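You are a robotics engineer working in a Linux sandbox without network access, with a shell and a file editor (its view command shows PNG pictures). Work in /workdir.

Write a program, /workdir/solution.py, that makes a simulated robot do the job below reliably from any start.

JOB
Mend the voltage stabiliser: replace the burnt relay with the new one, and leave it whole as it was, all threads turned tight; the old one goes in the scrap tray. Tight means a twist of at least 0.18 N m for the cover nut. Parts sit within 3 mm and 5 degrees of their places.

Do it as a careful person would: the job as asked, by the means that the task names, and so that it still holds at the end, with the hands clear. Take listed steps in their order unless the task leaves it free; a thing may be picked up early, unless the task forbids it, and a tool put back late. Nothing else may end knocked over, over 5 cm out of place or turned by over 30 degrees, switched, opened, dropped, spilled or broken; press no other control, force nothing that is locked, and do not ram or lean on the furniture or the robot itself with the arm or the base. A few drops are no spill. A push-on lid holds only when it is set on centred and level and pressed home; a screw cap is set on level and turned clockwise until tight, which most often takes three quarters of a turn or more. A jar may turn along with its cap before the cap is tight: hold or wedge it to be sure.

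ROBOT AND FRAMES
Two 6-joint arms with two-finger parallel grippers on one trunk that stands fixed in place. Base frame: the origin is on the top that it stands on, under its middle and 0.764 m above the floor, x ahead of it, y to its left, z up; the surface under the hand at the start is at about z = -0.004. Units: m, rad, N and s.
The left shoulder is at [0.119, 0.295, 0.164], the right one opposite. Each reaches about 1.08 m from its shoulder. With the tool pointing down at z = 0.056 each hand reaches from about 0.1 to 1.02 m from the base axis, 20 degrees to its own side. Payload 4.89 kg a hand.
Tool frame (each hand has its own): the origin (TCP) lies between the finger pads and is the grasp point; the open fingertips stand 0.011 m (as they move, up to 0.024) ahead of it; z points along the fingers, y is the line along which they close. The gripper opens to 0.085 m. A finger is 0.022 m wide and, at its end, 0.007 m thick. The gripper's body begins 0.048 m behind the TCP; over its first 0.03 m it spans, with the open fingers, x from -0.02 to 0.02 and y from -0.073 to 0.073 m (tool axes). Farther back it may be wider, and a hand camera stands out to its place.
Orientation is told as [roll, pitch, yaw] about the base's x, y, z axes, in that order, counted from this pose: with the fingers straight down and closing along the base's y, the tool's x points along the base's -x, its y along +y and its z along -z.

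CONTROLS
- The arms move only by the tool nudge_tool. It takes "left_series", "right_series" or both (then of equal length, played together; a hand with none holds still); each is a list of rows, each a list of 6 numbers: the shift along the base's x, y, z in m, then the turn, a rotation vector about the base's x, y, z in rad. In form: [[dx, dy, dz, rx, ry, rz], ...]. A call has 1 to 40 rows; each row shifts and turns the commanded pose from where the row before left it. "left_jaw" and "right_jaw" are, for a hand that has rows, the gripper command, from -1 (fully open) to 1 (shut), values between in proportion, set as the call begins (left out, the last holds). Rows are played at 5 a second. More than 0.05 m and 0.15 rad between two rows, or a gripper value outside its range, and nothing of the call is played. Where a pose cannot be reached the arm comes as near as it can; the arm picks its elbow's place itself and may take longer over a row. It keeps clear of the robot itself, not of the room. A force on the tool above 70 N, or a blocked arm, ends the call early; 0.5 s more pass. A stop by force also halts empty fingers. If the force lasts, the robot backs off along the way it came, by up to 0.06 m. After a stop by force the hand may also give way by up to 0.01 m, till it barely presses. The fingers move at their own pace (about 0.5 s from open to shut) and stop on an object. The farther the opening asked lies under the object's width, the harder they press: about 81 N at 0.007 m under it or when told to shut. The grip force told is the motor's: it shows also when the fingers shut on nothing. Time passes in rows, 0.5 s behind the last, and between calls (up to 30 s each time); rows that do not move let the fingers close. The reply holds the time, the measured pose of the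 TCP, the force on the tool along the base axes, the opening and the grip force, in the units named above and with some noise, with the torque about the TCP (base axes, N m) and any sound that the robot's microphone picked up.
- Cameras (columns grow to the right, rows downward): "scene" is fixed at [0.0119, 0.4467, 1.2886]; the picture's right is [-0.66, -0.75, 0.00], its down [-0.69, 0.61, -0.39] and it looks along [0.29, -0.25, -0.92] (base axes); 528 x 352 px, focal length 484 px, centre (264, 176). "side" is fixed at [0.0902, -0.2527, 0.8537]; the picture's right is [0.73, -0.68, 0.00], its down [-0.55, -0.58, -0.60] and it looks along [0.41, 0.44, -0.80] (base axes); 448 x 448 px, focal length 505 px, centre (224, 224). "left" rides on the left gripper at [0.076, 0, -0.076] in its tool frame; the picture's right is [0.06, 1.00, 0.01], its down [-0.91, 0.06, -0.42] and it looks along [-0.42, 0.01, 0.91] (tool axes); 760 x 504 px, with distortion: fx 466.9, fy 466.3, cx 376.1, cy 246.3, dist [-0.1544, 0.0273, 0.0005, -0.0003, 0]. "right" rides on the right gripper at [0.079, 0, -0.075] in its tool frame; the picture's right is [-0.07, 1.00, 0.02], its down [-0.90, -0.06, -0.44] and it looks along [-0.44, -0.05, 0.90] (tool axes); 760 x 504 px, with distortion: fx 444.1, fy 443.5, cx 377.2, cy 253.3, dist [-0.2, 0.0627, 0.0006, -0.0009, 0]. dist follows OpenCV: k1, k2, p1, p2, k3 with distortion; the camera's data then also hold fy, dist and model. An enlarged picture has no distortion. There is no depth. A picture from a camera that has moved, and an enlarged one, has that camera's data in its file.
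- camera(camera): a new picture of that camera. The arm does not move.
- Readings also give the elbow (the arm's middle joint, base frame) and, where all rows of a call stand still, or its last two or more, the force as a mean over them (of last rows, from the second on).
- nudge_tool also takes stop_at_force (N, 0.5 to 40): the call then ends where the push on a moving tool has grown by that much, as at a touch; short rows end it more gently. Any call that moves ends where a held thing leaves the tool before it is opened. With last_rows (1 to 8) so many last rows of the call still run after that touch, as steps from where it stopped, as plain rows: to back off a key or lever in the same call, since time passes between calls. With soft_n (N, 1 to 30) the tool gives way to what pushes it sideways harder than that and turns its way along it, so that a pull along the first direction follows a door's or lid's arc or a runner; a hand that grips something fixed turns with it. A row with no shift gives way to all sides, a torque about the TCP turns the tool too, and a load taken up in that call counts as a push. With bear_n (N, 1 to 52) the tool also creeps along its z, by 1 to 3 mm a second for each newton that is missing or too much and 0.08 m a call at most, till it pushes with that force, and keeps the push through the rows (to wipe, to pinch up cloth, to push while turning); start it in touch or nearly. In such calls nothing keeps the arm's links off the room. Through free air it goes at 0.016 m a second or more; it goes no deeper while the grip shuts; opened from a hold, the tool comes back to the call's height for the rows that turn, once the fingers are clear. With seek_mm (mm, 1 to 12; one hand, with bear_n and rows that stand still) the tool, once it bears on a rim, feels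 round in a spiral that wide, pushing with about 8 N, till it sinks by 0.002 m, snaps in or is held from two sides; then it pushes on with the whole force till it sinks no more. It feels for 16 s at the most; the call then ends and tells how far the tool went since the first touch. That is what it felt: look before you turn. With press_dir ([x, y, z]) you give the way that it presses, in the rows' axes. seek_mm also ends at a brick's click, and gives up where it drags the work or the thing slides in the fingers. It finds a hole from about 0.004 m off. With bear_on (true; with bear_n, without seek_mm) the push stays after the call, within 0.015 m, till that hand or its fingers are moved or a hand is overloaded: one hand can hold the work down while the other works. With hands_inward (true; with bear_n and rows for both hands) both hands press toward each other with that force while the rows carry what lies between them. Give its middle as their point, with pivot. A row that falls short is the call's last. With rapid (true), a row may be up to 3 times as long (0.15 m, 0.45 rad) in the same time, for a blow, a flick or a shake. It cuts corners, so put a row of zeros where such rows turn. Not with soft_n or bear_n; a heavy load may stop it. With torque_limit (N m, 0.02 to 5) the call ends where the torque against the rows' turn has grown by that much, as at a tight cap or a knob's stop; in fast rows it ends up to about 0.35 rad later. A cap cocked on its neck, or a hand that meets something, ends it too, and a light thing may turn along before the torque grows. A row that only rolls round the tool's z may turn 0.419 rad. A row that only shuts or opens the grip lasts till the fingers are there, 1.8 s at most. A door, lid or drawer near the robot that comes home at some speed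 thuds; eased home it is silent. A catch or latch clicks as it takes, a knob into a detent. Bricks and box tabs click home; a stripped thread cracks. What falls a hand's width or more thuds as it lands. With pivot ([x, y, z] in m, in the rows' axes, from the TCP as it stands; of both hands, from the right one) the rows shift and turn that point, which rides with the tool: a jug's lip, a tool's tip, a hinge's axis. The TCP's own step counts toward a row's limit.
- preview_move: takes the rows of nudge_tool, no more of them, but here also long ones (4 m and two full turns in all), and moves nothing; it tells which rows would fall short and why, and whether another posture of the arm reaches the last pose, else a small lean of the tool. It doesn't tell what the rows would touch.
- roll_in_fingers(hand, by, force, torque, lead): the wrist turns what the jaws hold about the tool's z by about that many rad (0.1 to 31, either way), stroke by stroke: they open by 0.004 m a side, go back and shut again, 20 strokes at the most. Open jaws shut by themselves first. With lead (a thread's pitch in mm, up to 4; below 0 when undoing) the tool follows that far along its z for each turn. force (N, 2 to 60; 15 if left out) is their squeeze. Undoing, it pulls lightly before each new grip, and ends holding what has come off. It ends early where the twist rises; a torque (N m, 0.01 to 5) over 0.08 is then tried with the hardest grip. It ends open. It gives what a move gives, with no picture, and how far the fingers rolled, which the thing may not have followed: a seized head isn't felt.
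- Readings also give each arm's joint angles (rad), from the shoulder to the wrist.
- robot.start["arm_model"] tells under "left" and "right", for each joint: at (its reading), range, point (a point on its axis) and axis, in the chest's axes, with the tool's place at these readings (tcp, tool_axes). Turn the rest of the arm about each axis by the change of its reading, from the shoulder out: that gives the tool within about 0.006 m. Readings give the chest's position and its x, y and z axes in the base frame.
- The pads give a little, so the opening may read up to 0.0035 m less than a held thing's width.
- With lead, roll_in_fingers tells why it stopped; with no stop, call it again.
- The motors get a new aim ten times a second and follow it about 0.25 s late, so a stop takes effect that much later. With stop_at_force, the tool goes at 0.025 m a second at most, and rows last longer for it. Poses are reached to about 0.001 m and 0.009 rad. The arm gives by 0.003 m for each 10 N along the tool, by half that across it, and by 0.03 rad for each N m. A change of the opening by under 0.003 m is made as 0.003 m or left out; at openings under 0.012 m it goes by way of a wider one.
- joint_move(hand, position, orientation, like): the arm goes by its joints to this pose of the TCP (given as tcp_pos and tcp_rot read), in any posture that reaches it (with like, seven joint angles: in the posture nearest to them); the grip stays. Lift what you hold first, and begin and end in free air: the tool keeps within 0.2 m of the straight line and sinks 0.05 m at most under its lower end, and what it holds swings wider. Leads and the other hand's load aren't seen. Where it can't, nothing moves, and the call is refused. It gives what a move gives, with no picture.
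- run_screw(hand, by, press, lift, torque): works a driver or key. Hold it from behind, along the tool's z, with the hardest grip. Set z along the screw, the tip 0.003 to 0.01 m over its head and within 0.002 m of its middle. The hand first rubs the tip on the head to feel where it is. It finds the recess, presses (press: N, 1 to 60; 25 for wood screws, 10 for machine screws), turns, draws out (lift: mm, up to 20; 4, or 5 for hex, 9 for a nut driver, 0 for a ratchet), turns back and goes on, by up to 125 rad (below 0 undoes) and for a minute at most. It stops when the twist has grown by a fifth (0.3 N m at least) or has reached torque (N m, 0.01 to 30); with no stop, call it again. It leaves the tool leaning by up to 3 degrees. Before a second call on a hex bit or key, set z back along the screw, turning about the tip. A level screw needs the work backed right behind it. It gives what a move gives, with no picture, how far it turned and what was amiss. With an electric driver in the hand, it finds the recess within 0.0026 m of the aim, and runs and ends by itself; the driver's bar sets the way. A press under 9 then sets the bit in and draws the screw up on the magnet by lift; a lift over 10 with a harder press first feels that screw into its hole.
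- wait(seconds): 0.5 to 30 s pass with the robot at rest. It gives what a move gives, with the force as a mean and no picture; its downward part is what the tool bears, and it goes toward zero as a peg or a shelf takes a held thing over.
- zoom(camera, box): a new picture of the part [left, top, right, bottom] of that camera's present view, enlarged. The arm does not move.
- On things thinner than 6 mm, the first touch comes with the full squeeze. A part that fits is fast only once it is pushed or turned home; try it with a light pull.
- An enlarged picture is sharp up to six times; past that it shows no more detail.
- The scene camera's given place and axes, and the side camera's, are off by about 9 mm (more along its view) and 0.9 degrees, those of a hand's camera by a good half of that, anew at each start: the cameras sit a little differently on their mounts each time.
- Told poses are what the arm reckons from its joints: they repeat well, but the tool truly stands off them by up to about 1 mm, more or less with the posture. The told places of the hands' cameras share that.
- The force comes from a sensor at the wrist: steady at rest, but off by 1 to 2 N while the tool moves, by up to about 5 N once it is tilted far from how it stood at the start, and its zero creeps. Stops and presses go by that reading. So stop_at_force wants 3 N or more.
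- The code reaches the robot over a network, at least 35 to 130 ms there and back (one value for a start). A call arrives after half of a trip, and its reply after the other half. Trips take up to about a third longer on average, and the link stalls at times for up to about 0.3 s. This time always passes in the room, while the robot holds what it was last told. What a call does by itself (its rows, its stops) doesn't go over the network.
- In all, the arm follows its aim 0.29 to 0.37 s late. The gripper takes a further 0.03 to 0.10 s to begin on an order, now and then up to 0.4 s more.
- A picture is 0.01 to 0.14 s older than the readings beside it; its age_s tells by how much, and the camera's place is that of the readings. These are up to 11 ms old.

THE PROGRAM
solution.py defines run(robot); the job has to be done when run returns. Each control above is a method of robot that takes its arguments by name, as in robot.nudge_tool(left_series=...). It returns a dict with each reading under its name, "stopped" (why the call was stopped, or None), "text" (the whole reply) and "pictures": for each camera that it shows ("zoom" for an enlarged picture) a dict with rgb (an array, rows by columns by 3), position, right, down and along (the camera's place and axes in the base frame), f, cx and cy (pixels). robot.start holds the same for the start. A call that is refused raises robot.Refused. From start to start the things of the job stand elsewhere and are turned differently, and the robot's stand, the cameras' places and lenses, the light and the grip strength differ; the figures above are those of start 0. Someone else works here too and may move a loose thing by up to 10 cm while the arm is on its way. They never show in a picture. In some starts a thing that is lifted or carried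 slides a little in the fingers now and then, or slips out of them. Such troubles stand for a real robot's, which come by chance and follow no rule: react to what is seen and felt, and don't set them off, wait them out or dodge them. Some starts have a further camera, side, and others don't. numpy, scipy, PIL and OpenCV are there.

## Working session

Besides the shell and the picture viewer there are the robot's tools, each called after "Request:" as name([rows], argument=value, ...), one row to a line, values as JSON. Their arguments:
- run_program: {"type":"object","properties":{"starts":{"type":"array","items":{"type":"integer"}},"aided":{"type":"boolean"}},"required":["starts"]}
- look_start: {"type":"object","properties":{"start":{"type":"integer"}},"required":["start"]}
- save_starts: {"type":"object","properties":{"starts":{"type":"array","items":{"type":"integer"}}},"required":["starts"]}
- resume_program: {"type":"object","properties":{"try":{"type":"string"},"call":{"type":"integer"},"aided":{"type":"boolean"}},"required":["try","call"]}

Start 0 reads:
clock: 0.0
left_tcp_pos: [0.5015, 0.4799, 0.3176]
left_tcp_rot: [0.0, 0.0, 0.0]
left_force: [0.0, 0.0, 0.1]
left_wrist_torque: [0.0, 0.01, 0.01]
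left_gripper_width: 0.0853
left_finger_force: 0.1
left_joint angles: [-0.44, -0.155, 0.0, 1.789, 1.632, 1.571, -0.44]
left_elbow: [0.003, 0.386, 0.5838]
right_tcp_pos: [0.4738, -0.0158, 0.2782]
right_tcp_rot: [0.0, 0.0, 0.0]
right_force: [0.0, 0.2, 0.0]
right_wrist_torque: [-0.03, -0.01, 0.0]
right_gripper_width: 0.0853
right_finger_force: 0.0
right_joint angles: [0.539, 0.18, 0.0, 1.55, 1.728, 1.571, 0.539]
right_elbow: [0.121, -0.375, 0.582]
chest position: [-0.0, -0.0001, 0.1641]
chest axes: [[1.0, 0.0, 0.0], [0.0, 1.0, 0.0], [0.0, 0.0, 1.0]]
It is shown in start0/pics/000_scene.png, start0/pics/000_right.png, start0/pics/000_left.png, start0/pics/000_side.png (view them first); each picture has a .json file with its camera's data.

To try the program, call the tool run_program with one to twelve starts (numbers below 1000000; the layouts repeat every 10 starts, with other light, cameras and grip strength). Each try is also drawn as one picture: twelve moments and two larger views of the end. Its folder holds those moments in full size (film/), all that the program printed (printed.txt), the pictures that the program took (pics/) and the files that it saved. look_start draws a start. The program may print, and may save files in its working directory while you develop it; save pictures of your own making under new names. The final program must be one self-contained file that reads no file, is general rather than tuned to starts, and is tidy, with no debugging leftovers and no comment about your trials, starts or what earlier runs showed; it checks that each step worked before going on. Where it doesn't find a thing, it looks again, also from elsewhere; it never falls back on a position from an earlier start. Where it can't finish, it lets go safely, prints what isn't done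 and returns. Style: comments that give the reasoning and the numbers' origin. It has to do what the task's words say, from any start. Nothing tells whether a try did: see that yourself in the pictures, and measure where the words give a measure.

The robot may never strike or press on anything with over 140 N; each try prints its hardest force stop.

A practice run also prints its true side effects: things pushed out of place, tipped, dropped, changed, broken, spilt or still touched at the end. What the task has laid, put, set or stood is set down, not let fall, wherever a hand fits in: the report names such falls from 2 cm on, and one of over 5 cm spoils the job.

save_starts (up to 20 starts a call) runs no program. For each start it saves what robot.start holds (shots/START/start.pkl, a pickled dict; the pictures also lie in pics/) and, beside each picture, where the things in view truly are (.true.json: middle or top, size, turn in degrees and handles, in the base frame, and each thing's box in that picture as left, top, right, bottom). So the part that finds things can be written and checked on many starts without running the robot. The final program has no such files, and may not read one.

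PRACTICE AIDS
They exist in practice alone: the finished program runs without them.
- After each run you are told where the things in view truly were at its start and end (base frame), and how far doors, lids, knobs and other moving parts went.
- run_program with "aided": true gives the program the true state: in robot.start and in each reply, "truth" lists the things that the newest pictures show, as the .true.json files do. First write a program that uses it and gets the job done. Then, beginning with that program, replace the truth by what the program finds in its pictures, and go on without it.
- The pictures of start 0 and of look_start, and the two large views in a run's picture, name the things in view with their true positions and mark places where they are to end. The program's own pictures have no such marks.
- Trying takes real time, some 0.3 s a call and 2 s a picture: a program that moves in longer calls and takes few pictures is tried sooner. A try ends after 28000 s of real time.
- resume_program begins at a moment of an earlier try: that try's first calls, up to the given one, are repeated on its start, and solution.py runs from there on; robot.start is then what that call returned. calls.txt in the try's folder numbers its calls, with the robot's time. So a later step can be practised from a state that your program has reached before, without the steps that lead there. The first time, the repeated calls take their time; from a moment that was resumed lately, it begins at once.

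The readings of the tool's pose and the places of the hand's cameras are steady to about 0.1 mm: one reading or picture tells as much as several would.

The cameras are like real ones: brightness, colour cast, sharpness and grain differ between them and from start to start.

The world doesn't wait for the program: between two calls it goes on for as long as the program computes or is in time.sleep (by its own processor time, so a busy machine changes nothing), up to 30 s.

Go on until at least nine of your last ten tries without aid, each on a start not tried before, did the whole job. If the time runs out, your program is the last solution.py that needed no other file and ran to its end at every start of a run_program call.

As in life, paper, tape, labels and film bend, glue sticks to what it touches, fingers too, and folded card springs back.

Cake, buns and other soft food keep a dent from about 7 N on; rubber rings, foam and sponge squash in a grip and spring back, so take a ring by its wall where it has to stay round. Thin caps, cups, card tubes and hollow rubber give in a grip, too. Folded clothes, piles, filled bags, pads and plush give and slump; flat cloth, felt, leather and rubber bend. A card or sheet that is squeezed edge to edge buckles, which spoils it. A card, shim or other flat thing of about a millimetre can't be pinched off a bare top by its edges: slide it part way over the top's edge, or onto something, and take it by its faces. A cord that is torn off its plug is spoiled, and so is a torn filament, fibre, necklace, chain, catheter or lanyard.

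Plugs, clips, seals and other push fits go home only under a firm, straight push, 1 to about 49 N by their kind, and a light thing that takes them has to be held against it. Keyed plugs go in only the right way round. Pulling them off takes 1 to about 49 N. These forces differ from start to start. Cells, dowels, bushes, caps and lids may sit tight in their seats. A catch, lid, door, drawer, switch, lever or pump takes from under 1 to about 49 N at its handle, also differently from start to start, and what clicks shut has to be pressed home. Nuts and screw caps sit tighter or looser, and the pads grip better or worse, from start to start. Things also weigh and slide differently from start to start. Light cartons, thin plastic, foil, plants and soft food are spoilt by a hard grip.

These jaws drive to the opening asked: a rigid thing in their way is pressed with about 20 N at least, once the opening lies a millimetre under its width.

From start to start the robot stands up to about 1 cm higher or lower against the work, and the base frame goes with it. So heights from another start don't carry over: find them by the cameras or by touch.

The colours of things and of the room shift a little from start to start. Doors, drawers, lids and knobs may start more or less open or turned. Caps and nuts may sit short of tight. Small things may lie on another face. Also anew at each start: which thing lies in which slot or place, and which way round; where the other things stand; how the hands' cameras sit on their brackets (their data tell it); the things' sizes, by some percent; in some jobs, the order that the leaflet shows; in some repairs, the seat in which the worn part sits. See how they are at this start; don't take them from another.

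```bash
cd /workdir && ls -laR . | head -60 && for f in start0/pics/*.json; do echo $f; cat $f; echo; done
```

```text
.:
total 16
drwxr-xr-x  4 agent agent 4096 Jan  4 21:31 .
drwxr-xr-x 22 root  root  4096 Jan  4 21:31 ..
drwxr-xr-x  2 agent agent 4096 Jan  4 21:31 pics
drwxr-xr-x  3 agent agent 4096 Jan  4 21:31 start0

./pics:
total 8
drwxr-xr-x 2 agent agent 4096 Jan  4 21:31 .
drwxr-xr-x 4 agent agent 4096 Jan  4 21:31 ..

./start0:
total 12
drwxr-xr-x 3 agent agent 4096 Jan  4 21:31 .
drwxr-xr-x 4 agent agent 4096 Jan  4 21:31 ..
drwxr-xr-x 2 agent agent 4096 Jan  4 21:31 pics

./start0/pics:
total 1596
drwxr-xr-x 2 agent agent   4096 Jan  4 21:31 .
drwxr-xr-x 3 agent agent   4096 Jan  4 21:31 ..
-rw-r--r-- 1 agent agent    277 Jan  1  1970 000_left.json
-rw-r--r-- 1 agent agent 523537 Jan  1  1970 000_left.png
-rw-r--r-- 1 agent agent    273 Jan  1  1970 000_right.json
-rw-r--r-- 1 agent agent 420229 Jan  1  1970 000_right.png
-rw-r--r-- 1 agent agent    199 Jan  1  1970 000_scene.json
-rw-r--r-- 1 agent agent 295290 Jan  1  1970 000_scene.png
-rw-r--r-- 1 agent agent    198 Jan  1  1970 000_side.json
-rw-r--r-- 1 agent agent 364194 Jan  1  1970 000_side.png
start0/pics/000_left.json
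{"position": [0.4263, 0.4801, 0.3932], "right": [-0.0583, 0.9982, -0.0153], "down": [0.9069, 0.0594, 0.4169], "along": [0.417, 0.0105, -0.9088], "f": 466.9, "cx": 376.1, "cy": 246.3, "fy": 466.3, "dist": [-0.1544, 0.0273, 0.0005, -0.0003, 0], "model": "radial", "age_s": 0.036}
start0/pics/000_right.json
{"position": [0.3954, -0.0153, 0.3535], "right": [0.0726, 0.9971, -0.021], "down": [0.896, -0.056, 0.4405], "along": [0.438, -0.0508, -0.8975], "f": 444.1, "cx": 377.2, "cy": 253.3, "fy": 443.5, "dist": [-0.2, 0.0627, 0.0006, -0.0009, 0], "model": "radial", "age_s": 0.021}
start0/pics/000_scene.json
{"position": [0.0119, 0.4467, 1.2886], "right": [-0.6611, -0.7503, 0.0], "down": [-0.6923, 0.6099, -0.3856], "along": [0.2894, -0.2549, -0.9226], "f": 483.6, "cx": 264.0, "cy": 176.0, "age_s": 0.039}
start0/pics/000_side.json
{"position": [0.0902, -0.2527, 0.8537], "right": [0.7307, -0.6827, 0.0], "down": [-0.5455, -0.5838, -0.6013], "along": [0.4105, 0.4393, -0.799], "f": 505.1, "cx": 224.0, "cy": 224.0, "age_s": 0.044}
```

View /workdir/start0/pics/000_scene.png

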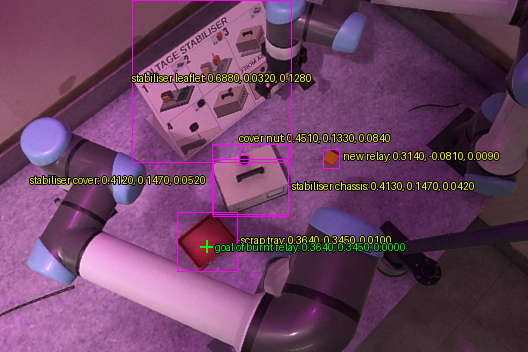

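View /workdir/start0/pics/000_right.png

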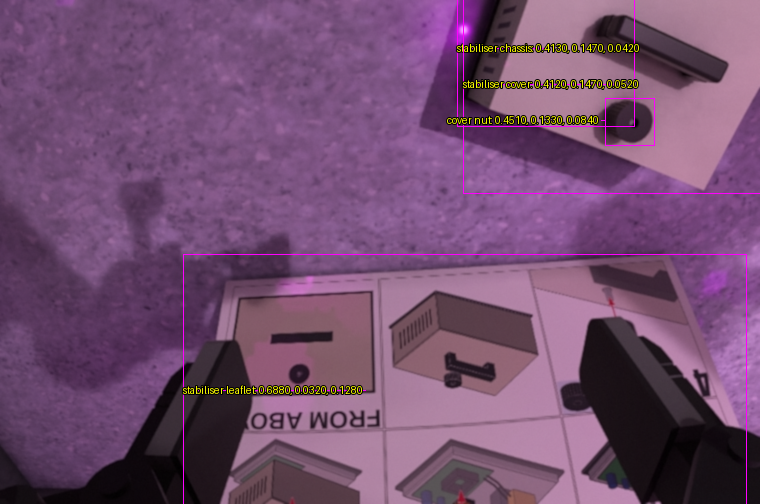

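View /workdir/start0/pics/000_left.png

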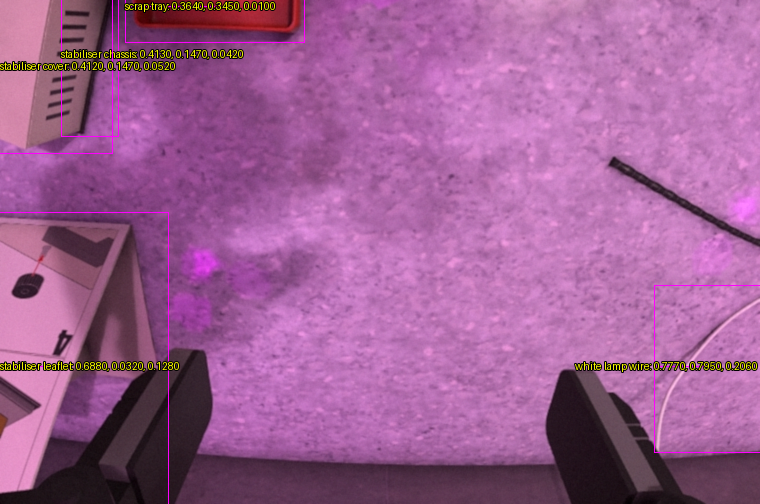

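View /workdir/start0/pics/000_side.png

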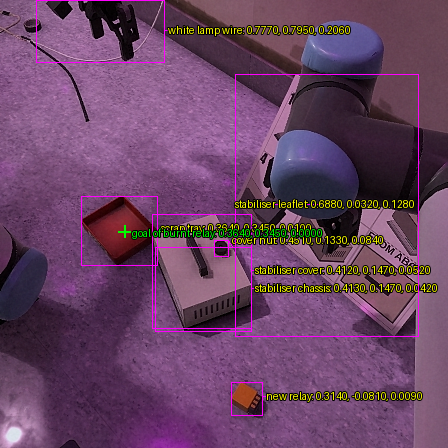

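Request:
save_starts(starts=[0,1,2,3,4,5,6,7,8,9,10,11,12,13,14,15,16,17,18,19])

```text
shots/0: start.pkl, pics/000_scene.true.json, pics/000_right.true.json, pics/000_left.true.json, pics/000_side.true.json
shots/1: start.pkl, pics/000_scene.true.json, pics/000_right.true.json, pics/000_left.true.json, pics/000_side.true.json
shots/2: start.pkl, pics/000_scene.true.json, pics/000_right.true.json, pics/000_left.true.json, pics/000_side.true.json
shots/3: start.pkl, pics/000_scene.true.json, pics/000_right.true.json, pics/000_left.true.json, pics/000_side.true.json
shots/4: start.pkl, pics/000_scene.true.json, pics/000_right.true.json, pics/000_left.true.json, pics/000_side.true.json
shots/5: start.pkl, pics/000_scene.true.json, pics/000_right.true.json, pics/000_left.true.json, pics/000_side.true.json
shots/6: start.pkl, pics/000_scene.true.json, pics/000_right.true.json, pics/000_left.true.json, pics/000_side.true.json
shots/7: start.pkl, pics/000_scene.true.json, pics/000_right.true.json, pics/000_left.true.json, pics/000_side.true.json
shots/8: start.pkl, pics/000_scene.true.json, pics/000_right.true.json, pics/000_left.true.json, pics/000_side.true.json
shots/9: start.pkl, pics/000_scene.true.json, pics/000_right.true.json, pics/000_left.true.json, pics/000_side.true.json
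shots/10: start.pkl, pics/000_scene.true.json, pics/000_right.true.json, pics/000_left.true.json, pics/000_side.true.json
shots/11: start.pkl, pics/000_scene.true.json, pics/000_right.true.json, pics/000_left.true.json, pics/000_side.true.json
shots/12: start.pkl, pics/000_scene.true.json, pics/000_right.true.json, pics/000_left.true.json, pics/000_side.true.json
shots/13: start.pkl, pics/000_scene.true.json, pics/000_right.true.json, pics/000_left.true.json, pics/000_side.true.json
shots/14: start.pkl, pics/000_scene.true.json, pics/000_right.true.json, pics/000_left.true.json, pics/000_side.true.json
shots/15: start.pkl, pics/000_scene.true.json, pics/000_right.true.json, pics/000_left.true.json, pics/000_side.true.json
shots/16: start.pkl, pics/000_scene.true.json, pics/000_right.true.json, pics/000_left.true.json, pics/000_side.true.json
shots/17: start.pkl, pics/000_scene.true.json, pics/000_right.true.json, pics/000_left.true.json, pics/000_side.true.json
shots/18: start.pkl, pics/000_scene.true.json, pics/000_right.true.json, pics/000_left.true.json, pics/000_side.true.json
shots/19: start.pkl, pics/000_scene.true.json, pics/000_right.true.json, pics/000_left.true.json, pics/000_side.true.json
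```

```bash
cd /workdir && nproc; free -g; python3 -V; python3 -c "import cv2, scipy, numpy; print(cv2.__version__, scipy.__version__, numpy.__version__)"; pip list 2>/dev/null; ls -R shots | head -40
```

```text
2
               total        used        free      shared  buff/cache   available
Mem:               3           0           3           0           0           3
Swap:              0           0           0
Python 3.13.15
4.12.0 1.16.1 2.3.5
shots:
0
1
10
11
12
13
14
15
16
17
18
19
2
3
4
5
6
7
8
9

shots/0:
pics
start.pkl

shots/0/pics:
000_left.json
000_left.png
000_left.true.json
000_right.json
000_right.png
000_right.true.json
000_scene.json
000_scene.png
000_scene.true.json
000_side.json
000_side.png
000_side.true.json
```

```bash
cd /workdir && cat shots/0/pics/000_scene.true.json; echo; python3 -c "
import pickle
d=pickle.load(open('shots/0/start.pkl','rb'))
for k,v in d.items():
    if k=='pictures':
        for c,p in v.items(): print(c,{a:(b if a!='rgb' else b.shape) for a,b in p.items()})
    else: print(k,repr(v))
"
python3 - <<'E'
import json,glob
for s in range(20):
    seen={}
    for f in glob.glob(f'/workdir/shots/{s}/pics/*.true.json'):
        d=json.load(open(f))
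        for t in (d if isinstance(d,list) else d.get('things',[])):
            seen[t['name']]={k:v for k,v in t.items() if k not in('box','name')}
    print(s)
    for k in sorted(seen): print('   ',k,seen[k])
E
```

```text
{"time_s": 0.0, "things": [{"name": "stabiliser chassis", "centre": [0.413, 0.147, 0.042], "size": [0.178, 0.133, 0.092], "yaw": -110.0, "tilt": 0, "foot_top_z": [-0.004, 0.088], "box": [213, 159, 288, 216]}, {"name": "stabiliser cover", "centre": [0.412, 0.147, 0.052], "size": [0.172, 0.128, 0.099], "yaw": -110.0, "tilt": 0, "foot_top_z": [0.002, 0.101], "box": [212, 144, 288, 214]}, {"name": "new relay", "centre": [0.314, -0.081, 0.009], "size": [0.027, 0.033, 0.044], "yaw": -75.0, "tilt": 90, "foot_top_z": [-0.004, 0.023], "box": [323, 149, 339, 168]}, {"name": "cover nut", "centre": [0.451, 0.133, 0.084], "size": [0.025, 0.025, 0.016], "yaw": -110.0, "tilt": 0, "foot_top_z": [0.076, 0.092], "box": [239, 155, 249, 165]}, {"name": "scrap", "top": [0.364, 0.345, 0.0], "size": [0.123, 0.1], "yaw": -91.0}, {"name": "stabiliser leaflet", "centre": [0.688, 0.032, 0.128], "size": [0.42, 0.193, 0.265], "yaw": -90.0, "tilt": 0, "foot_top_z": [-0.004, 0.261], "box": [132, 0, 291, 162]}, {"name": "scrap tray", "centre": [0.364, 0.345, 0.01], "size": [0.128, 0.106, 0.028], "yaw": -91.0, "tilt": 0, "foot_top_z": [-0.004, 0.024], "box": [177, 212, 237, 271]}, {"name": "white lamp wire", "centre": [0.777, 0.795, 0.206], "corners": [[0.894, 0.689, 0.616], [0.581, 1.061, -0.002], [0.581, 1.061, -0.002], [0.894, 0.689, 0.607]], "top_z": 0.616}]}
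stopped None
text 'clock: 0.0\nleft_tcp_pos: [0.5015, 0.4799, 0.3176]\nleft_tcp_rot: [0.0, 0.0, 0.0]\nleft_force: [0.0, 0.0, 0.1]\nleft_wrist_torque: [0.0, 0.01, 0.01]\nleft_gripper_width: 0.0853\nleft_finger_force: 0.1\nleft_joint angles: [-0.44, -0.155, 0.0, 1.789, 1.632, 1.571, -0.44]\nleft_elbow: [0.003, 0.386, 0.5838]\nright_tcp_pos: [0.4738, -0.0158, 0.2782]\nright_tcp_rot: [0.0, 0.0, 0.0]\nright_force: [0.0, 0.2, 0.0]\nright_wrist_torque: [-0.03, -0.01, 0.0]\nright_gripper_width: 0.0853\nright_finger_force: 0.0\nright_joint angles: [0.539, 0.18, 0.0, 1.55, 1.728, 1.571, 0.539]\nright_elbow: [0.121, -0.375, 0.582]\nchest position: [-0.0, -0.0001, 0.1641]\nchest axes: [[1.0, 0.0, 0.0], [0.0, 1.0, 0.0], [0.0, 0.0, 1.0]]'
clock 0.0
left_tcp_pos [0.5015, 0.4799, 0.3176]
left_tcp_rot [0.0, 0.0, 0.0]
left_force [0.0, 0.0, 0.1]
left_wrist_torque [0.0, 0.01, 0.01]
left_gripper_width 0.0853
left_finger_force 0.1
left_joint angles [-0.44, -0.155, 0.0, 1.789, 1.632, 1.571, -0.44]
left_elbow [0.003, 0.386, 0.5838]
right_tcp_pos [0.4738, -0.0158, 0.2782]
right_tcp_rot [0.0, 0.0, 0.0]
right_force [0.0, 0.2, 0.0]
right_wrist_torque [-0.03, -0.01, 0.0]
right_gripper_width 0.0853
right_finger_force 0.0
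right_joint angles [0.539, 0.18, 0.0, 1.55, 1.728, 1.571, 0.539]
right_elbow [0.121, -0.375, 0.582]
chest position [-0.0, -0.0001, 0.1641]
chest axes [[1.0, 0.0, 0.0], [0.0, 1.0, 0.0], [0.0, 0.0, 1.0]]
scene {'position': array([0.0119, 0.4467, 1.2886]), 'right': array([-0.6611, -0.7503,  0.    ]), 'down': array([-0.6923,  0.6099, -0.3856]), 'along': array([ 0.2894, -0.2549, -0.9226]), 'f': 483.6, 'cx': 264.0, 'cy': 176.0, 'age_s': 0.039, 'rgb': (352, 528, 3)}
right {'position': array([ 0.3954, -0.0153,  0.3535]), 'right': array([ 0.0726,  0.9971, -0.021 ]), 'down': array([ 0.896 , -0.056 ,  0.4405]), 'along': array([ 0.438 , -0.0508, -0.8975]), 'f': 444.1, 'cx': 377.2, 'cy': 253.3, 'fy': 443.5, 'dist': array([-0.2   ,  0.0627,  0.0006, -0.0009,  0.    ]), 'model': 'radial', 'age_s': 0.021, 'rgb': (504, 760, 3)}
left {'position': array([0.4263, 0.4801, 0.3932]), 'right': array([-0.0583,  0.9982, -0.0153]), 'down': array([0.9069, 0.0594, 0.4169]), 'along': array([ 0.417 ,  0.0105, -0.9088]), 'f': 466.9, 'cx': 376.1, 'cy': 246.3, 'fy': 466.3, 'dist': array([-0.1544,  0.0273,  0.0005, -0.0003,  0.    ]), 'model': 'radial', 'age_s': 0.036, 'rgb': (504, 760, 3)}
side {'position': array([ 0.0902, -0.2527,  0.8537]), 'right': array([ 0.7307, -0.6827,  0.    ]), 'down': array([-0.5455, -0.5838, -0.6013]), 'along': array([ 0.4105,  0.4393, -0.799 ]), 'f': 505.1, 'cx': 224.0, 'cy': 224.0, 'age_s': 0.044, 'rgb': (448, 448, 3)}
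arm_model {'left': {'at': [-0.44, -0.15586, 0.00017, 1.78826, 1.63171, 1.57149, -0.43947], 'range': [[-2.96706, 2.96706], [-1.65806, 1.95477], [0.0, 0.0], [0.03491, 2.86234], [-1.15192, 4.76475], [-2.96706, 2.96706], [-3.05433, 3.05433]], 'point': [[0.06, 0.42, 0.0], [0.1188, 0.2951, 0.0], [0.1188, 0.2951, 0.0], [0.0033, 0.3856, 0.4199], [0.3572, 0.5522, 0.3958], [0.4114, 0.4373, 0.3958], [0.5017, 0.48, 0.2957]], 'axis': [[0.0, 0.0, -1.0], [-0.426, 0.9047, 0.0], [0.0, 0.0, 0.0], [-0.426, 0.9047, 0.0], [0.426, -0.9047, 0.0], [0.9047, 0.426, -0.0006], [0.0008, -0.0004, 1.0]], 'slides': [False, False, False, False, False, False, False], 'tcp': [0.5016, 0.48, 0.1537], 'tool_axes': [[-1.0, -0.0005, 0.0008], [-0.0005, 1.0, 0.0004], [-0.0008, 0.0004, -1.0]]}, 'right': {'at': [0.54, 0.17942, 0.0, 1.54985, 1.72857, 1.57097, 0.53931], 'range': [[-2.96706, 2.96706], [-1.65806, 1.95477], [0.0, 0.0], [0.03491, 2.86234], [-1.15192, 4.76475], [-2.96706, 2.96706], [-3.05433, 3.05433]], 'point': [[0.06, -0.42, 0.0], [-0.0109, -0.3016, 0.0], [-0.0109, -0.3016, 0.0], [0.1215, -0.375, 0.4182], [0.4535, -0.176, 0.3563], [0.3882, -0.0671, 0.3563], [0.4739, -0.0157, 0.2563]], 'axis': [[0.0, 0.0, 1.0], [-0.5141, 0.8577, 0.0], [0.0, 0.0, 0.0], [-0.5141, 0.8577, 0.0], [0.5141, -0.8577, 0.0], [-0.8577, -0.5141, 0.0007], [-0.0005, -0.0005, -1.0]], 'slides': [False, False, False, False, False, False, False], 'tcp': [0.4738, -0.0158, 0.1142], 'tool_axes': [[-1.0, -0.0007, 0.0005], [-0.0007, 1.0, -0.0005], [-0.0005, -0.0005, -1.0]]}}
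0
    cover nut {'centre': [0.451, 0.133, 0.084], 'size': [0.025, 0.025, 0.016], 'yaw': -110.0, 'tilt': 0, 'foot_top_z': [0.076, 0.092]}
    new relay {'centre': [0.314, -0.081, 0.009], 'size': [0.027, 0.033, 0.044], 'yaw': -75.0, 'tilt': 90, 'foot_top_z': [-0.004, 0.023]}
    scrap {'top': [0.364, 0.345, 0.0], 'size': [0.123, 0.1], 'yaw': -91.0}
    scrap tray {'centre': [0.364, 0.345, 0.01], 'size': [0.128, 0.106, 0.028], 'yaw': -91.0, 'tilt': 0, 'foot_top_z': [-0.004, 0.024]}
    stabiliser chassis {'centre': [0.413, 0.147, 0.042], 'size': [0.178, 0.133, 0.092], 'yaw': -110.0, 'tilt': 0, 'foot_top_z': [-0.004, 0.088]}
    stabiliser cover {'centre': [0.412, 0.147, 0.052], 'size': [0.172, 0.128, 0.099], 'yaw': -110.0, 'tilt': 0, 'foot_top_z': [0.002, 0.101]}
    stabiliser leaflet {'centre': [0.688, 0.032, 0.128], 'size': [0.42, 0.193, 0.265], 'yaw': -90.0, 'tilt': 0, 'foot_top_z': [-0.004, 0.261]}
    white lamp wire {'centre': [0.777, 0.795, 0.206], 'corners': [[0.894, 0.689, 0.616], [0.581, 1.061, -0.002], [0.581, 1.061, -0.002], [0.894, 0.689, 0.607]], 'top_z': 0.616}
1
    cover nut {'centre': [0.441, 0.118, 0.079], 'size': [0.025, 0.025, 0.016], 'yaw': -109.0, 'tilt': 0, 'foot_top_z': [0.071, 0.088]}
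    new relay {'centre': [0.321, -0.072, 0.004], 'size': [0.027, 0.033, 0.043], 'yaw': -105.0, 'tilt': 90, 'foot_top_z': [-0.009, 0.018]}
    scrap {'top': [0.28, 0.369, -0.005], 'size': [0.115, 0.108], 'yaw': -70.0}
    scrap tray {'centre': [0.28, 0.369, 0.005], 'size': [0.121, 0.115, 0.028], 'yaw': -70.0, 'tilt': 0, 'foot_top_z': [-0.009, 0.019]}
    stabiliser chassis {'centre': [0.401, 0.114, 0.036], 'size': [0.177, 0.132, 0.091], 'yaw': -83.0, 'tilt': 0, 'foot_top_z': [-0.009, 0.082]}
    stabiliser cover {'centre': [0.401, 0.114, 0.046], 'size': [0.171, 0.127, 0.098], 'yaw': -83.0, 'tilt': 0, 'foot_top_z': [-0.003, 0.095]}
    stabiliser leaflet {'centre': [0.661, 0.241, 0.123], 'size': [0.42, 0.193, 0.265], 'yaw': -84.0, 'tilt': 0, 'foot_top_z': [-0.009, 0.256]}
    white lamp wire {'centre': [0.73, 0.823, 0.201], 'corners': [[0.852, 0.723, 0.611], [0.525, 1.082, -0.007], [0.525, 1.082, -0.007], [0.851, 0.723, 0.602]], 'top_z': 0.611}
2
    cover nut {'centre': [0.463, 0.095, 0.086], 'size': [0.026, 0.026, 0.017], 'yaw': -108.0, 'tilt': 0, 'foot_top_z': [0.078, 0.095]}
    new relay {'centre': [0.309, -0.086, 0.01], 'size': [0.028, 0.034, 0.044], 'yaw': -104.0, 'tilt': 90, 'foot_top_z': [-0.004, 0.024]}
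    scrap {'top': [0.373, 0.336, 0.0], 'size': [0.126, 0.109], 'yaw': -85.0}
    scrap tray {'centre': [0.373, 0.336, 0.01], 'size': [0.132, 0.115, 0.029], 'yaw': -85.0, 'tilt': 0, 'foot_top_z': [-0.004, 0.025]}
    stabiliser chassis {'centre': [0.423, 0.108, 0.043], 'size': [0.182, 0.136, 0.094], 'yaw': -108.0, 'tilt': 0, 'foot_top_z': [-0.004, 0.09]}
    stabiliser cover {'centre': [0.423, 0.108, 0.053], 'size': [0.176, 0.13, 0.101], 'yaw': -108.0, 'tilt': 0, 'foot_top_z': [0.003, 0.104]}
    stabiliser leaflet {'centre': [0.685, -0.006, 0.129], 'size': [0.42, 0.193, 0.265], 'yaw': -106.0, 'tilt': 0, 'foot_top_z': [-0.004, 0.261]}
3
    cover nut {'centre': [0.389, 0.21, 0.083], 'size': [0.025, 0.025, 0.016], 'yaw': -79.0, 'tilt': 0, 'foot_top_z': [0.075, 0.091]}
    new relay {'centre': [0.297, -0.048, 0.01], 'size': [0.026, 0.032, 0.042], 'yaw': -88.0, 'tilt': 90, 'foot_top_z': [-0.004, 0.023]}
    scrap {'top': [0.208, 0.375, 0.001], 'size': [0.132, 0.099], 'yaw': -76.0}
    scrap tray {'centre': [0.208, 0.375, 0.012], 'size': [0.139, 0.104, 0.031], 'yaw': -76.0, 'tilt': 0, 'foot_top_z': [-0.004, 0.028]}
    stabiliser chassis {'centre': [0.35, 0.203, 0.041], 'size': [0.174, 0.13, 0.09], 'yaw': -79.0, 'tilt': 0, 'foot_top_z': [-0.004, 0.086]}
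    stabiliser cover {'centre': [0.35, 0.203, 0.051], 'size': [0.168, 0.124, 0.096], 'yaw': -79.0, 'tilt': 0, 'foot_top_z': [0.003, 0.099]}
    white lamp wire {'centre': [0.64, 0.889, 0.207], 'corners': [[0.77, 0.8, 0.616], [0.411, 1.127, -0.001], [0.411, 1.127, -0.001], [0.77, 0.8, 0.607]], 'top_z': 0.616}
4
    cover nut {'centre': [0.36, 0.199, 0.088], 'size': [0.026, 0.026, 0.017], 'yaw': -115.0, 'tilt': 0, 'foot_top_z': [0.08, 0.097]}
    new relay {'centre': [0.281, -0.044, 0.011], 'size': [0.028, 0.034, 0.045], 'yaw': -95.0, 'tilt': 90, 'foot_top_z': [-0.003, 0.025]}
    scrap {'top': [0.202, 0.388, 0.001], 'size': [0.123, 0.107], 'yaw': -91.0}
    scrap tray {'centre': [0.202, 0.388, 0.013], 'size': [0.129, 0.114, 0.032], 'yaw': -91.0, 'tilt': 0, 'foot_top_z': [-0.003, 0.029]}
    stabiliser chassis {'centre': [0.322, 0.217, 0.045], 'size': [0.183, 0.137, 0.095], 'yaw': -115.0, 'tilt': 0, 'foot_top_z': [-0.003, 0.092]}
    stabiliser cover {'centre': [0.322, 0.217, 0.055], 'size': [0.177, 0.131, 0.101], 'yaw': -115.0, 'tilt': 0, 'foot_top_z': [0.004, 0.106]}
    stabiliser leaflet {'centre': [0.642, 0.111, 0.13], 'size': [0.42, 0.193, 0.265], 'yaw': -64.0, 'tilt': 0, 'foot_top_z': [-0.003, 0.263]}
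    white lamp wire {'centre': [0.659, 0.898, 0.207], 'corners': [[0.787, 0.806, 0.617], [0.436, 1.141, 0.0], [0.436, 1.141, 0.0], [0.787, 0.806, 0.608]], 'top_z': 0.617}
5
    cover nut {'centre': [0.345, 0.172, 0.078], 'size': [0.025, 0.025, 0.016], 'yaw': -154.0, 'tilt': 0, 'foot_top_z': [0.07, 0.086]}
    new relay {'centre': [0.278, -0.096, 0.004], 'size': [0.026, 0.032, 0.043], 'yaw': -49.0, 'tilt': 90, 'foot_top_z': [-0.009, 0.017]}
    scrap {'top': [0.213, 0.376, -0.005], 'size': [0.127, 0.111], 'yaw': -70.0}
    scrap tray {'centre': [0.213, 0.376, 0.005], 'size': [0.133, 0.117, 0.028], 'yaw': -70.0, 'tilt': 0, 'foot_top_z': [-0.009, 0.019]}
    stabiliser chassis {'centre': [0.307, 0.16, 0.036], 'size': [0.174, 0.13, 0.09], 'yaw': -71.0, 'tilt': 0, 'foot_top_z': [-0.009, 0.081]}
    stabiliser cover {'centre': [0.307, 0.16, 0.046], 'size': [0.168, 0.125, 0.096], 'yaw': -71.0, 'tilt': 0, 'foot_top_z': [-0.003, 0.094]}
    stabiliser leaflet {'centre': [0.521, 0.196, 0.123], 'size': [0.42, 0.193, 0.265], 'yaw': -68.0, 'tilt': 0, 'foot_top_z': [-0.009, 0.256]}
    white lamp wire {'centre': [0.572, 0.853, 0.201], 'corners': [[0.705, 0.767, 0.611], [0.338, 1.086, -0.006], [0.338, 1.086, -0.006], [0.705, 0.767, 0.602]], 'top_z': 0.611}
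6
    cover nut {'centre': [0.348, 0.018, 0.08], 'size': [0.024, 0.024, 0.016], 'yaw': -64.0, 'tilt': 0, 'foot_top_z': [0.072, 0.088]}
    new relay {'centre': [0.187, -0.133, 0.007], 'size': [0.026, 0.032, 0.042], 'yaw': -95.0, 'tilt': 90, 'foot_top_z': [-0.006, 0.021]}
    scrap {'top': [0.326, 0.288, -0.002], 'size': [0.115, 0.111], 'yaw': -101.0}
    scrap tray {'centre': [0.326, 0.288, 0.009], 'size': [0.121, 0.118, 0.029], 'yaw': -101.0, 'tilt': 0, 'foot_top_z': [-0.006, 0.023]}
    stabiliser chassis {'centre': [0.313, 0.0, 0.039], 'size': [0.173, 0.13, 0.089], 'yaw': -64.0, 'tilt': 0, 'foot_top_z': [-0.006, 0.084]}
    stabiliser cover {'centre': [0.313, 0.0, 0.049], 'size': [0.167, 0.124, 0.096], 'yaw': -64.0, 'tilt': 0, 'foot_top_z': [0.001, 0.097]}
    stabiliser leaflet {'centre': [0.531, -0.105, 0.127], 'size': [0.42, 0.193, 0.265], 'yaw': -106.0, 'tilt': 0, 'foot_top_z': [-0.006, 0.26]}
    white lamp wire {'centre': [0.843, 0.596, 0.205], 'corners': [[0.928, 0.464, 0.614], [0.724, 0.904, -0.003], [0.724, 0.904, -0.003], [0.928, 0.464, 0.605]], 'top_z': 0.614}
7
    cover nut {'centre': [0.467, 0.077, 0.087], 'size': [0.024, 0.024, 0.016], 'yaw': 11.0, 'tilt': 0, 'foot_top_z': [0.079, 0.094]}
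    new relay {'centre': [0.321, -0.063, 0.013], 'size': [0.026, 0.032, 0.042], 'yaw': -92.0, 'tilt': 90, 'foot_top_z': [0.0, 0.026]}
    scrap {'top': [0.373, 0.353, 0.004], 'size': [0.122, 0.101], 'yaw': -70.0}
    scrap tray {'centre': [0.373, 0.353, 0.015], 'size': [0.128, 0.107, 0.03], 'yaw': -70.0, 'tilt': 0, 'foot_top_z': [0.0, 0.03]}
    stabiliser chassis {'centre': [0.428, 0.08, 0.044], 'size': [0.172, 0.129, 0.089], 'yaw': -94.0, 'tilt': 0, 'foot_top_z': [0.0, 0.089]}
    stabiliser cover {'centre': [0.428, 0.08, 0.054], 'size': [0.166, 0.123, 0.095], 'yaw': -94.0, 'tilt': 0, 'foot_top_z': [0.007, 0.102]}
    stabiliser leaflet {'centre': [0.637, -0.025, 0.133], 'size': [0.42, 0.193, 0.265], 'yaw': -84.0, 'tilt': 0, 'foot_top_z': [0.0, 0.265]}
8
    cover nut {'centre': [0.482, 0.062, 0.086], 'size': [0.025, 0.025, 0.016], 'yaw': 49.0, 'tilt': 0, 'foot_top_z': [0.078, 0.094]}
    new relay {'centre': [0.305, -0.127, 0.012], 'size': [0.027, 0.032, 0.043], 'yaw': -73.0, 'tilt': 90, 'foot_top_z': [-0.001, 0.025]}
    scrap {'top': [0.432, 0.3, 0.003], 'size': [0.123, 0.101], 'yaw': -115.0}
    scrap tray {'centre': [0.432, 0.3, 0.014], 'size': [0.129, 0.107, 0.03], 'yaw': -115.0, 'tilt': 0, 'foot_top_z': [-0.001, 0.029]}
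    stabiliser chassis {'centre': [0.45, 0.085, 0.044], 'size': [0.175, 0.131, 0.09], 'yaw': -126.0, 'tilt': 0, 'foot_top_z': [-0.001, 0.089]}
    stabiliser cover {'centre': [0.45, 0.085, 0.054], 'size': [0.169, 0.125, 0.097], 'yaw': -126.0, 'tilt': 0, 'foot_top_z': [0.005, 0.102]}
    stabiliser leaflet {'centre': [0.698, 0.003, 0.131], 'size': [0.42, 0.193, 0.265], 'yaw': -85.0, 'tilt': 0, 'foot_top_z': [-0.001, 0.264]}
9
    cover nut {'centre': [0.431, 0.156, 0.083], 'size': [0.026, 0.026, 0.017], 'yaw': 88.0, 'tilt': 0, 'foot_top_z': [0.074, 0.091]}
    new relay {'centre': [0.335, -0.039, 0.005], 'size': [0.028, 0.034, 0.045], 'yaw': -107.0, 'tilt': 90, 'foot_top_z': [-0.009, 0.019]}
    scrap {'top': [0.271, 0.387, -0.005], 'size': [0.128, 0.098], 'yaw': -89.0}
    scrap tray {'centre': [0.271, 0.387, 0.006], 'size': [0.134, 0.104, 0.029], 'yaw': -89.0, 'tilt': 0, 'foot_top_z': [-0.009, 0.02]}
    stabiliser chassis {'centre': [0.39, 0.149, 0.039], 'size': [0.182, 0.137, 0.094], 'yaw': -80.0, 'tilt': 0, 'foot_top_z': [-0.009, 0.086]}
    stabiliser cover {'centre': [0.39, 0.149, 0.049], 'size': [0.176, 0.131, 0.101], 'yaw': -80.0, 'tilt': 0, 'foot_top_z': [-0.002, 0.099]}
    stabiliser leaflet {'centre': [0.677, 0.198, 0.124], 'size': [0.42, 0.193, 0.265], 'yaw': -88.0, 'tilt': 0, 'foot_top_z': [-0.009, 0.257]}
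10
    cover nut {'centre': [0.451, 0.133, 0.084], 'size': [0.025, 0.025, 0.016], 'yaw': -110.0, 'tilt': 0, 'foot_top_z': [0.076, 0.092]}
    new relay {'centre': [0.314, -0.081, 0.009], 'size': [0.027, 0.033, 0.044], 'yaw': -75.0, 'tilt': 90, 'foot_top_z': [-0.004, 0.023]}
    scrap {'top': [0.364, 0.345, 0.0], 'size': [0.123, 0.1], 'yaw': -91.0}
    scrap tray {'centre': [0.364, 0.345, 0.01], 'size': [0.128, 0.106, 0.028], 'yaw': -91.0, 'tilt': 0, 'foot_top_z': [-0.004, 0.024]}
    stabiliser chassis {'centre': [0.413, 0.147, 0.042], 'size': [0.178, 0.133, 0.092], 'yaw': -110.0, 'tilt': 0, 'foot_top_z': [-0.004, 0.088]}
    stabiliser cover {'centre': [0.412, 0.147, 0.052], 'size': [0.172, 0.128, 0.099], 'yaw': -110.0, 'tilt': 0, 'foot_top_z': [0.002, 0.101]}
    stabiliser leaflet {'centre': [0.688, 0.032, 0.128], 'size': [0.42, 0.193, 0.265], 'yaw': -90.0, 'tilt': 0, 'foot_top_z': [-0.004, 0.261]}
    white lamp wire {'centre': [0.777, 0.795, 0.206], 'corners': [[0.894, 0.689, 0.616], [0.581, 1.061, -0.002], [0.581, 1.061, -0.002], [0.894, 0.689, 0.607]], 'top_z': 0.616}
11
    cover nut {'centre': [0.441, 0.118, 0.079], 'size': [0.025, 0.025, 0.016], 'yaw': -109.0, 'tilt': 0, 'foot_top_z': [0.071, 0.088]}
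    new relay {'centre': [0.321, -0.072, 0.004], 'size': [0.027, 0.033, 0.043], 'yaw': -105.0, 'tilt': 90, 'foot_top_z': [-0.009, 0.018]}
    scrap {'top': [0.28, 0.369, -0.005], 'size': [0.115, 0.108], 'yaw': -70.0}
    scrap tray {'centre': [0.28, 0.369, 0.005], 'size': [0.121, 0.115, 0.028], 'yaw': -70.0, 'tilt': 0, 'foot_top_z': [-0.009, 0.019]}
    stabiliser chassis {'centre': [0.401, 0.114, 0.036], 'size': [0.177, 0.132, 0.091], 'yaw': -83.0, 'tilt': 0, 'foot_top_z': [-0.009, 0.082]}
    stabiliser cover {'centre': [0.401, 0.114, 0.046], 'size': [0.171, 0.127, 0.098], 'yaw': -83.0, 'tilt': 0, 'foot_top_z': [-0.003, 0.095]}
    stabiliser leaflet {'centre': [0.661, 0.241, 0.123], 'size': [0.42, 0.193, 0.265], 'yaw': -84.0, 'tilt': 0, 'foot_top_z': [-0.009, 0.256]}
    white lamp wire {'centre': [0.73, 0.823, 0.201], 'corners': [[0.852, 0.723, 0.611], [0.525, 1.082, -0.007], [0.525, 1.082, -0.007], [0.851, 0.723, 0.602]], 'top_z': 0.611}
12
    cover nut {'centre': [0.463, 0.095, 0.086], 'size': [0.026, 0.026, 0.017], 'yaw': -108.0, 'tilt': 0, 'foot_top_z': [0.078, 0.095]}
    new relay {'centre': [0.309, -0.086, 0.01], 'size': [0.028, 0.034, 0.044], 'yaw': -104.0, 'tilt': 90, 'foot_top_z': [-0.004, 0.024]}
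    scrap {'top': [0.373, 0.336, 0.0], 'size': [0.126, 0.109], 'yaw': -85.0}
    scrap tray {'centre': [0.373, 0.336, 0.01], 'size': [0.132, 0.115, 0.029], 'yaw': -85.0, 'tilt': 0, 'foot_top_z': [-0.004, 0.025]}
    stabiliser chassis {'centre': [0.423, 0.108, 0.043], 'size': [0.182, 0.136, 0.094], 'yaw': -108.0, 'tilt': 0, 'foot_top_z': [-0.004, 0.09]}
    stabiliser cover {'centre': [0.423, 0.108, 0.053], 'size': [0.176, 0.13, 0.101], 'yaw': -108.0, 'tilt': 0, 'foot_top_z': [0.003, 0.104]}
    stabiliser leaflet {'centre': [0.685, -0.006, 0.129], 'size': [0.42, 0.193, 0.265], 'yaw': -106.0, 'tilt': 0, 'foot_top_z': [-0.004, 0.261]}
    white lamp wire {'centre': [0.896, 0.689, 0.206], 'corners': [[0.995, 0.567, 0.616], [0.744, 0.983, -0.001], [0.744, 0.983, -0.001], [0.995, 0.567, 0.607]], 'top_z': 0.616}
13
    cover nut {'centre': [0.389, 0.21, 0.083], 'size': [0.025, 0.025, 0.016], 'yaw': -79.0, 'tilt': 0, 'foot_top_z': [0.075, 0.091]}
    new relay {'centre': [0.297, -0.048, 0.01], 'size': [0.026, 0.032, 0.042], 'yaw': -88.0, 'tilt': 90, 'foot_top_z': [-0.004, 0.023]}
    scrap {'top': [0.208, 0.375, 0.001], 'size': [0.132, 0.099], 'yaw': -76.0}
    scrap tray {'centre': [0.208, 0.375, 0.012], 'size': [0.139, 0.104, 0.031], 'yaw': -76.0, 'tilt': 0, 'foot_top_z': [-0.004, 0.028]}
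    stabiliser chassis {'centre': [0.35, 0.203, 0.041], 'size': [0.174, 0.13, 0.09], 'yaw': -79.0, 'tilt': 0, 'foot_top_z': [-0.004, 0.086]}
    stabiliser cover {'centre': [0.35, 0.203, 0.051], 'size': [0.168, 0.124, 0.096], 'yaw': -79.0, 'tilt': 0, 'foot_top_z': [0.003, 0.099]}
14
    cover nut {'centre': [0.36, 0.199, 0.088], 'size': [0.026, 0.026, 0.017], 'yaw': -115.0, 'tilt': 0, 'foot_top_z': [0.08, 0.097]}
    new relay {'centre': [0.281, -0.044, 0.011], 'size': [0.028, 0.034, 0.045], 'yaw': -95.0, 'tilt': 90, 'foot_top_z': [-0.003, 0.025]}
    scrap {'top': [0.202, 0.388, 0.001], 'size': [0.123, 0.107], 'yaw': -91.0}
    scrap tray {'centre': [0.202, 0.388, 0.013], 'size': [0.129, 0.114, 0.032], 'yaw': -91.0, 'tilt': 0, 'foot_top_z': [-0.003, 0.029]}
    stabiliser chassis {'centre': [0.322, 0.217, 0.045], 'size': [0.183, 0.137, 0.095], 'yaw': -115.0, 'tilt': 0, 'foot_top_z': [-0.003, 0.092]}
    stabiliser cover {'centre': [0.322, 0.217, 0.055], 'size': [0.177, 0.131, 0.101], 'yaw': -115.0, 'tilt': 0, 'foot_top_z': [0.004, 0.106]}
    stabiliser leaflet {'centre': [0.642, 0.111, 0.13], 'size': [0.42, 0.193, 0.265], 'yaw': -64.0, 'tilt': 0, 'foot_top_z': [-0.003, 0.263]}
    taped tail of the lead {'centre': [0.462, 0.947, 0.0], 'corners': [[0.427, 1.136, 0.001], [0.427, 1.136, 0.001], [0.469, 0.756, 0.0], [0.469, 0.756, 0.0]], 'top_z': 0.001}
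    white lamp wire {'centre': [0.659, 0.898, 0.207], 'corners': [[0.787, 0.806, 0.617], [0.436, 1.141, 0.0], [0.436, 1.141, 0.0], [0.787, 0.806, 0.608]], 'top_z': 0.617}
15
    cover nut {'centre': [0.345, 0.172, 0.078], 'size': [0.025, 0.025, 0.016], 'yaw': -154.0, 'tilt': 0, 'foot_top_z': [0.07, 0.086]}
    new relay {'centre': [0.278, -0.096, 0.004], 'size': [0.026, 0.032, 0.043], 'yaw': -49.0, 'tilt': 90, 'foot_top_z': [-0.009, 0.017]}
    scrap {'top': [0.213, 0.376, -0.005], 'size': [0.127, 0.111], 'yaw': -70.0}
    scrap tray {'centre': [0.213, 0.376, 0.005], 'size': [0.133, 0.117, 0.028], 'yaw': -70.0, 'tilt': 0, 'foot_top_z': [-0.009, 0.019]}
    stabiliser chassis {'centre': [0.307, 0.16, 0.036], 'size': [0.174, 0.13, 0.09], 'yaw': -71.0, 'tilt': 0, 'foot_top_z': [-0.009, 0.081]}
    stabiliser cover {'centre': [0.307, 0.16, 0.046], 'size': [0.168, 0.125, 0.096], 'yaw': -71.0, 'tilt': 0, 'foot_top_z': [-0.003, 0.094]}
    stabiliser leaflet {'centre': [0.521, 0.196, 0.123], 'size': [0.42, 0.193, 0.265], 'yaw': -68.0, 'tilt': 0, 'foot_top_z': [-0.009, 0.256]}
    white lamp wire {'centre': [0.572, 0.853, 0.201], 'corners': [[0.705, 0.767, 0.611], [0.338, 1.086, -0.006], [0.338, 1.086, -0.006], [0.705, 0.767, 0.602]], 'top_z': 0.611}
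16
    cover nut {'centre': [0.348, 0.018, 0.08], 'size': [0.024, 0.024, 0.016], 'yaw': -64.0, 'tilt': 0, 'foot_top_z': [0.072, 0.088]}
    new relay {'centre': [0.187, -0.133, 0.007], 'size': [0.026, 0.032, 0.042], 'yaw': -95.0, 'tilt': 90, 'foot_top_z': [-0.006, 0.021]}
    scrap {'top': [0.326, 0.288, -0.002], 'size': [0.115, 0.111], 'yaw': -101.0}
    scrap tray {'centre': [0.326, 0.288, 0.009], 'size': [0.121, 0.118, 0.029], 'yaw': -101.0, 'tilt': 0, 'foot_top_z': [-0.006, 0.023]}
    stabiliser chassis {'centre': [0.313, 0.0, 0.039], 'size': [0.173, 0.13, 0.089], 'yaw': -64.0, 'tilt': 0, 'foot_top_z': [-0.006, 0.084]}
    stabiliser cover {'centre': [0.313, 0.0, 0.049], 'size': [0.167, 0.124, 0.096], 'yaw': -64.0, 'tilt': 0, 'foot_top_z': [0.001, 0.097]}
    stabiliser leaflet {'centre': [0.531, -0.105, 0.127], 'size': [0.42, 0.193, 0.265], 'yaw': -106.0, 'tilt': 0, 'foot_top_z': [-0.006, 0.26]}
17
    cover nut {'centre': [0.467, 0.077, 0.087], 'size': [0.024, 0.024, 0.016], 'yaw': 11.0, 'tilt': 0, 'foot_top_z': [0.079, 0.094]}
    new relay {'centre': [0.321, -0.063, 0.013], 'size': [0.026, 0.032, 0.042], 'yaw': -92.0, 'tilt': 90, 'foot_top_z': [0.0, 0.026]}
    scrap {'top': [0.374, 0.353, 0.004], 'size': [0.122, 0.101], 'yaw': -70.0}
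    scrap tray {'centre': [0.374, 0.353, 0.015], 'size': [0.128, 0.107, 0.03], 'yaw': -70.0, 'tilt': 0, 'foot_top_z': [0.0, 0.03]}
    stabiliser chassis {'centre': [0.428, 0.08, 0.044], 'size': [0.172, 0.129, 0.089], 'yaw': -94.0, 'tilt': 0, 'foot_top_z': [0.0, 0.089]}
    stabiliser cover {'centre': [0.428, 0.08, 0.054], 'size': [0.166, 0.123, 0.095], 'yaw': -94.0, 'tilt': 0, 'foot_top_z': [0.007, 0.102]}
    stabiliser leaflet {'centre': [0.637, -0.025, 0.133], 'size': [0.42, 0.193, 0.265], 'yaw': -84.0, 'tilt': 0, 'foot_top_z': [0.0, 0.265]}
18
    cover nut {'centre': [0.482, 0.062, 0.086], 'size': [0.025, 0.025, 0.016], 'yaw': 49.0, 'tilt': 0, 'foot_top_z': [0.078, 0.094]}
    new relay {'centre': [0.305, -0.128, 0.012], 'size': [0.027, 0.032, 0.043], 'yaw': -73.0, 'tilt': 90, 'foot_top_z': [-0.001, 0.025]}
    scrap {'top': [0.432, 0.3, 0.003], 'size': [0.123, 0.101], 'yaw': -115.0}
    scrap tray {'centre': [0.432, 0.3, 0.014], 'size': [0.129, 0.107, 0.03], 'yaw': -115.0, 'tilt': 0, 'foot_top_z': [-0.001, 0.029]}
    stabiliser chassis {'centre': [0.45, 0.085, 0.044], 'size': [0.175, 0.131, 0.09], 'yaw': -126.0, 'tilt': 0, 'foot_top_z': [-0.001, 0.089]}
    stabiliser cover {'centre': [0.45, 0.085, 0.054], 'size': [0.169, 0.125, 0.097], 'yaw': -126.0, 'tilt': 0, 'foot_top_z': [0.005, 0.102]}
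    stabiliser leaflet {'centre': [0.698, 0.003, 0.131], 'size': [0.42, 0.193, 0.265], 'yaw': -85.0, 'tilt': 0, 'foot_top_z': [-0.001, 0.264]}
    white lamp wire {'centre': [0.873, 0.688, 0.209], 'corners': [[0.976, 0.568, 0.619], [0.714, 0.977, 0.001], [0.714, 0.977, 0.001], [0.976, 0.568, 0.61]], 'top_z': 0.619}
19
    cover nut {'centre': [0.431, 0.156, 0.083], 'size': [0.026, 0.026, 0.017], 'yaw': 88.0, 'tilt': 0, 'foot_top_z': [0.074, 0.091]}
    new relay {'centre': [0.335, -0.039, 0.005], 'size': [0.028, 0.034, 0.045], 'yaw': -107.0, 'tilt': 90, 'foot_top_z': [-0.009, 0.019]}
    scrap {'top': [0.271, 0.387, -0.005], 'size': [0.128, 0.098], 'yaw': -89.0}
    scrap tray {'centre': [0.271, 0.387, 0.006], 'size': [0.134, 0.104, 0.029], 'yaw': -89.0, 'tilt': 0, 'foot_top_z': [-0.009, 0.02]}
    stabiliser chassis {'centre': [0.39, 0.149, 0.039], 'size': [0.182, 0.137, 0.094], 'yaw': -80.0, 'tilt': 0, 'foot_top_z': [-0.009, 0.086]}
    stabiliser cover {'centre': [0.39, 0.149, 0.049], 'size': [0.176, 0.131, 0.101], 'yaw': -80.0, 'tilt': 0, 'foot_top_z': [-0.002, 0.099]}
    stabiliser leaflet {'centre': [0.677, 0.198, 0.124], 'size': [0.42, 0.193, 0.265], 'yaw': -88.0, 'tilt': 0, 'foot_top_z': [-0.009, 0.257]}
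    white lamp wire {'centre': [0.775, 0.81, 0.202], 'corners': [[0.893, 0.706, 0.611], [0.576, 1.074, -0.006], [0.576, 1.074, -0.006], [0.893, 0.706, 0.602]], 'top_z': 0.611}
```

```bash
cd /workdir && mkdir -p tmp && python3 - <<'E'
from PIL import Image
for k in range(2):
    W=Image.new('RGB',(528*3,352*4))
    for i in range(10):
        W.paste(Image.open(f'shots/{k*10+i}/pics/000_scene.png'),((i%3)*528,(i//3)*352))
    W.save(f'tmp/scene{k}.png')
E
```

```text
(no output)
```

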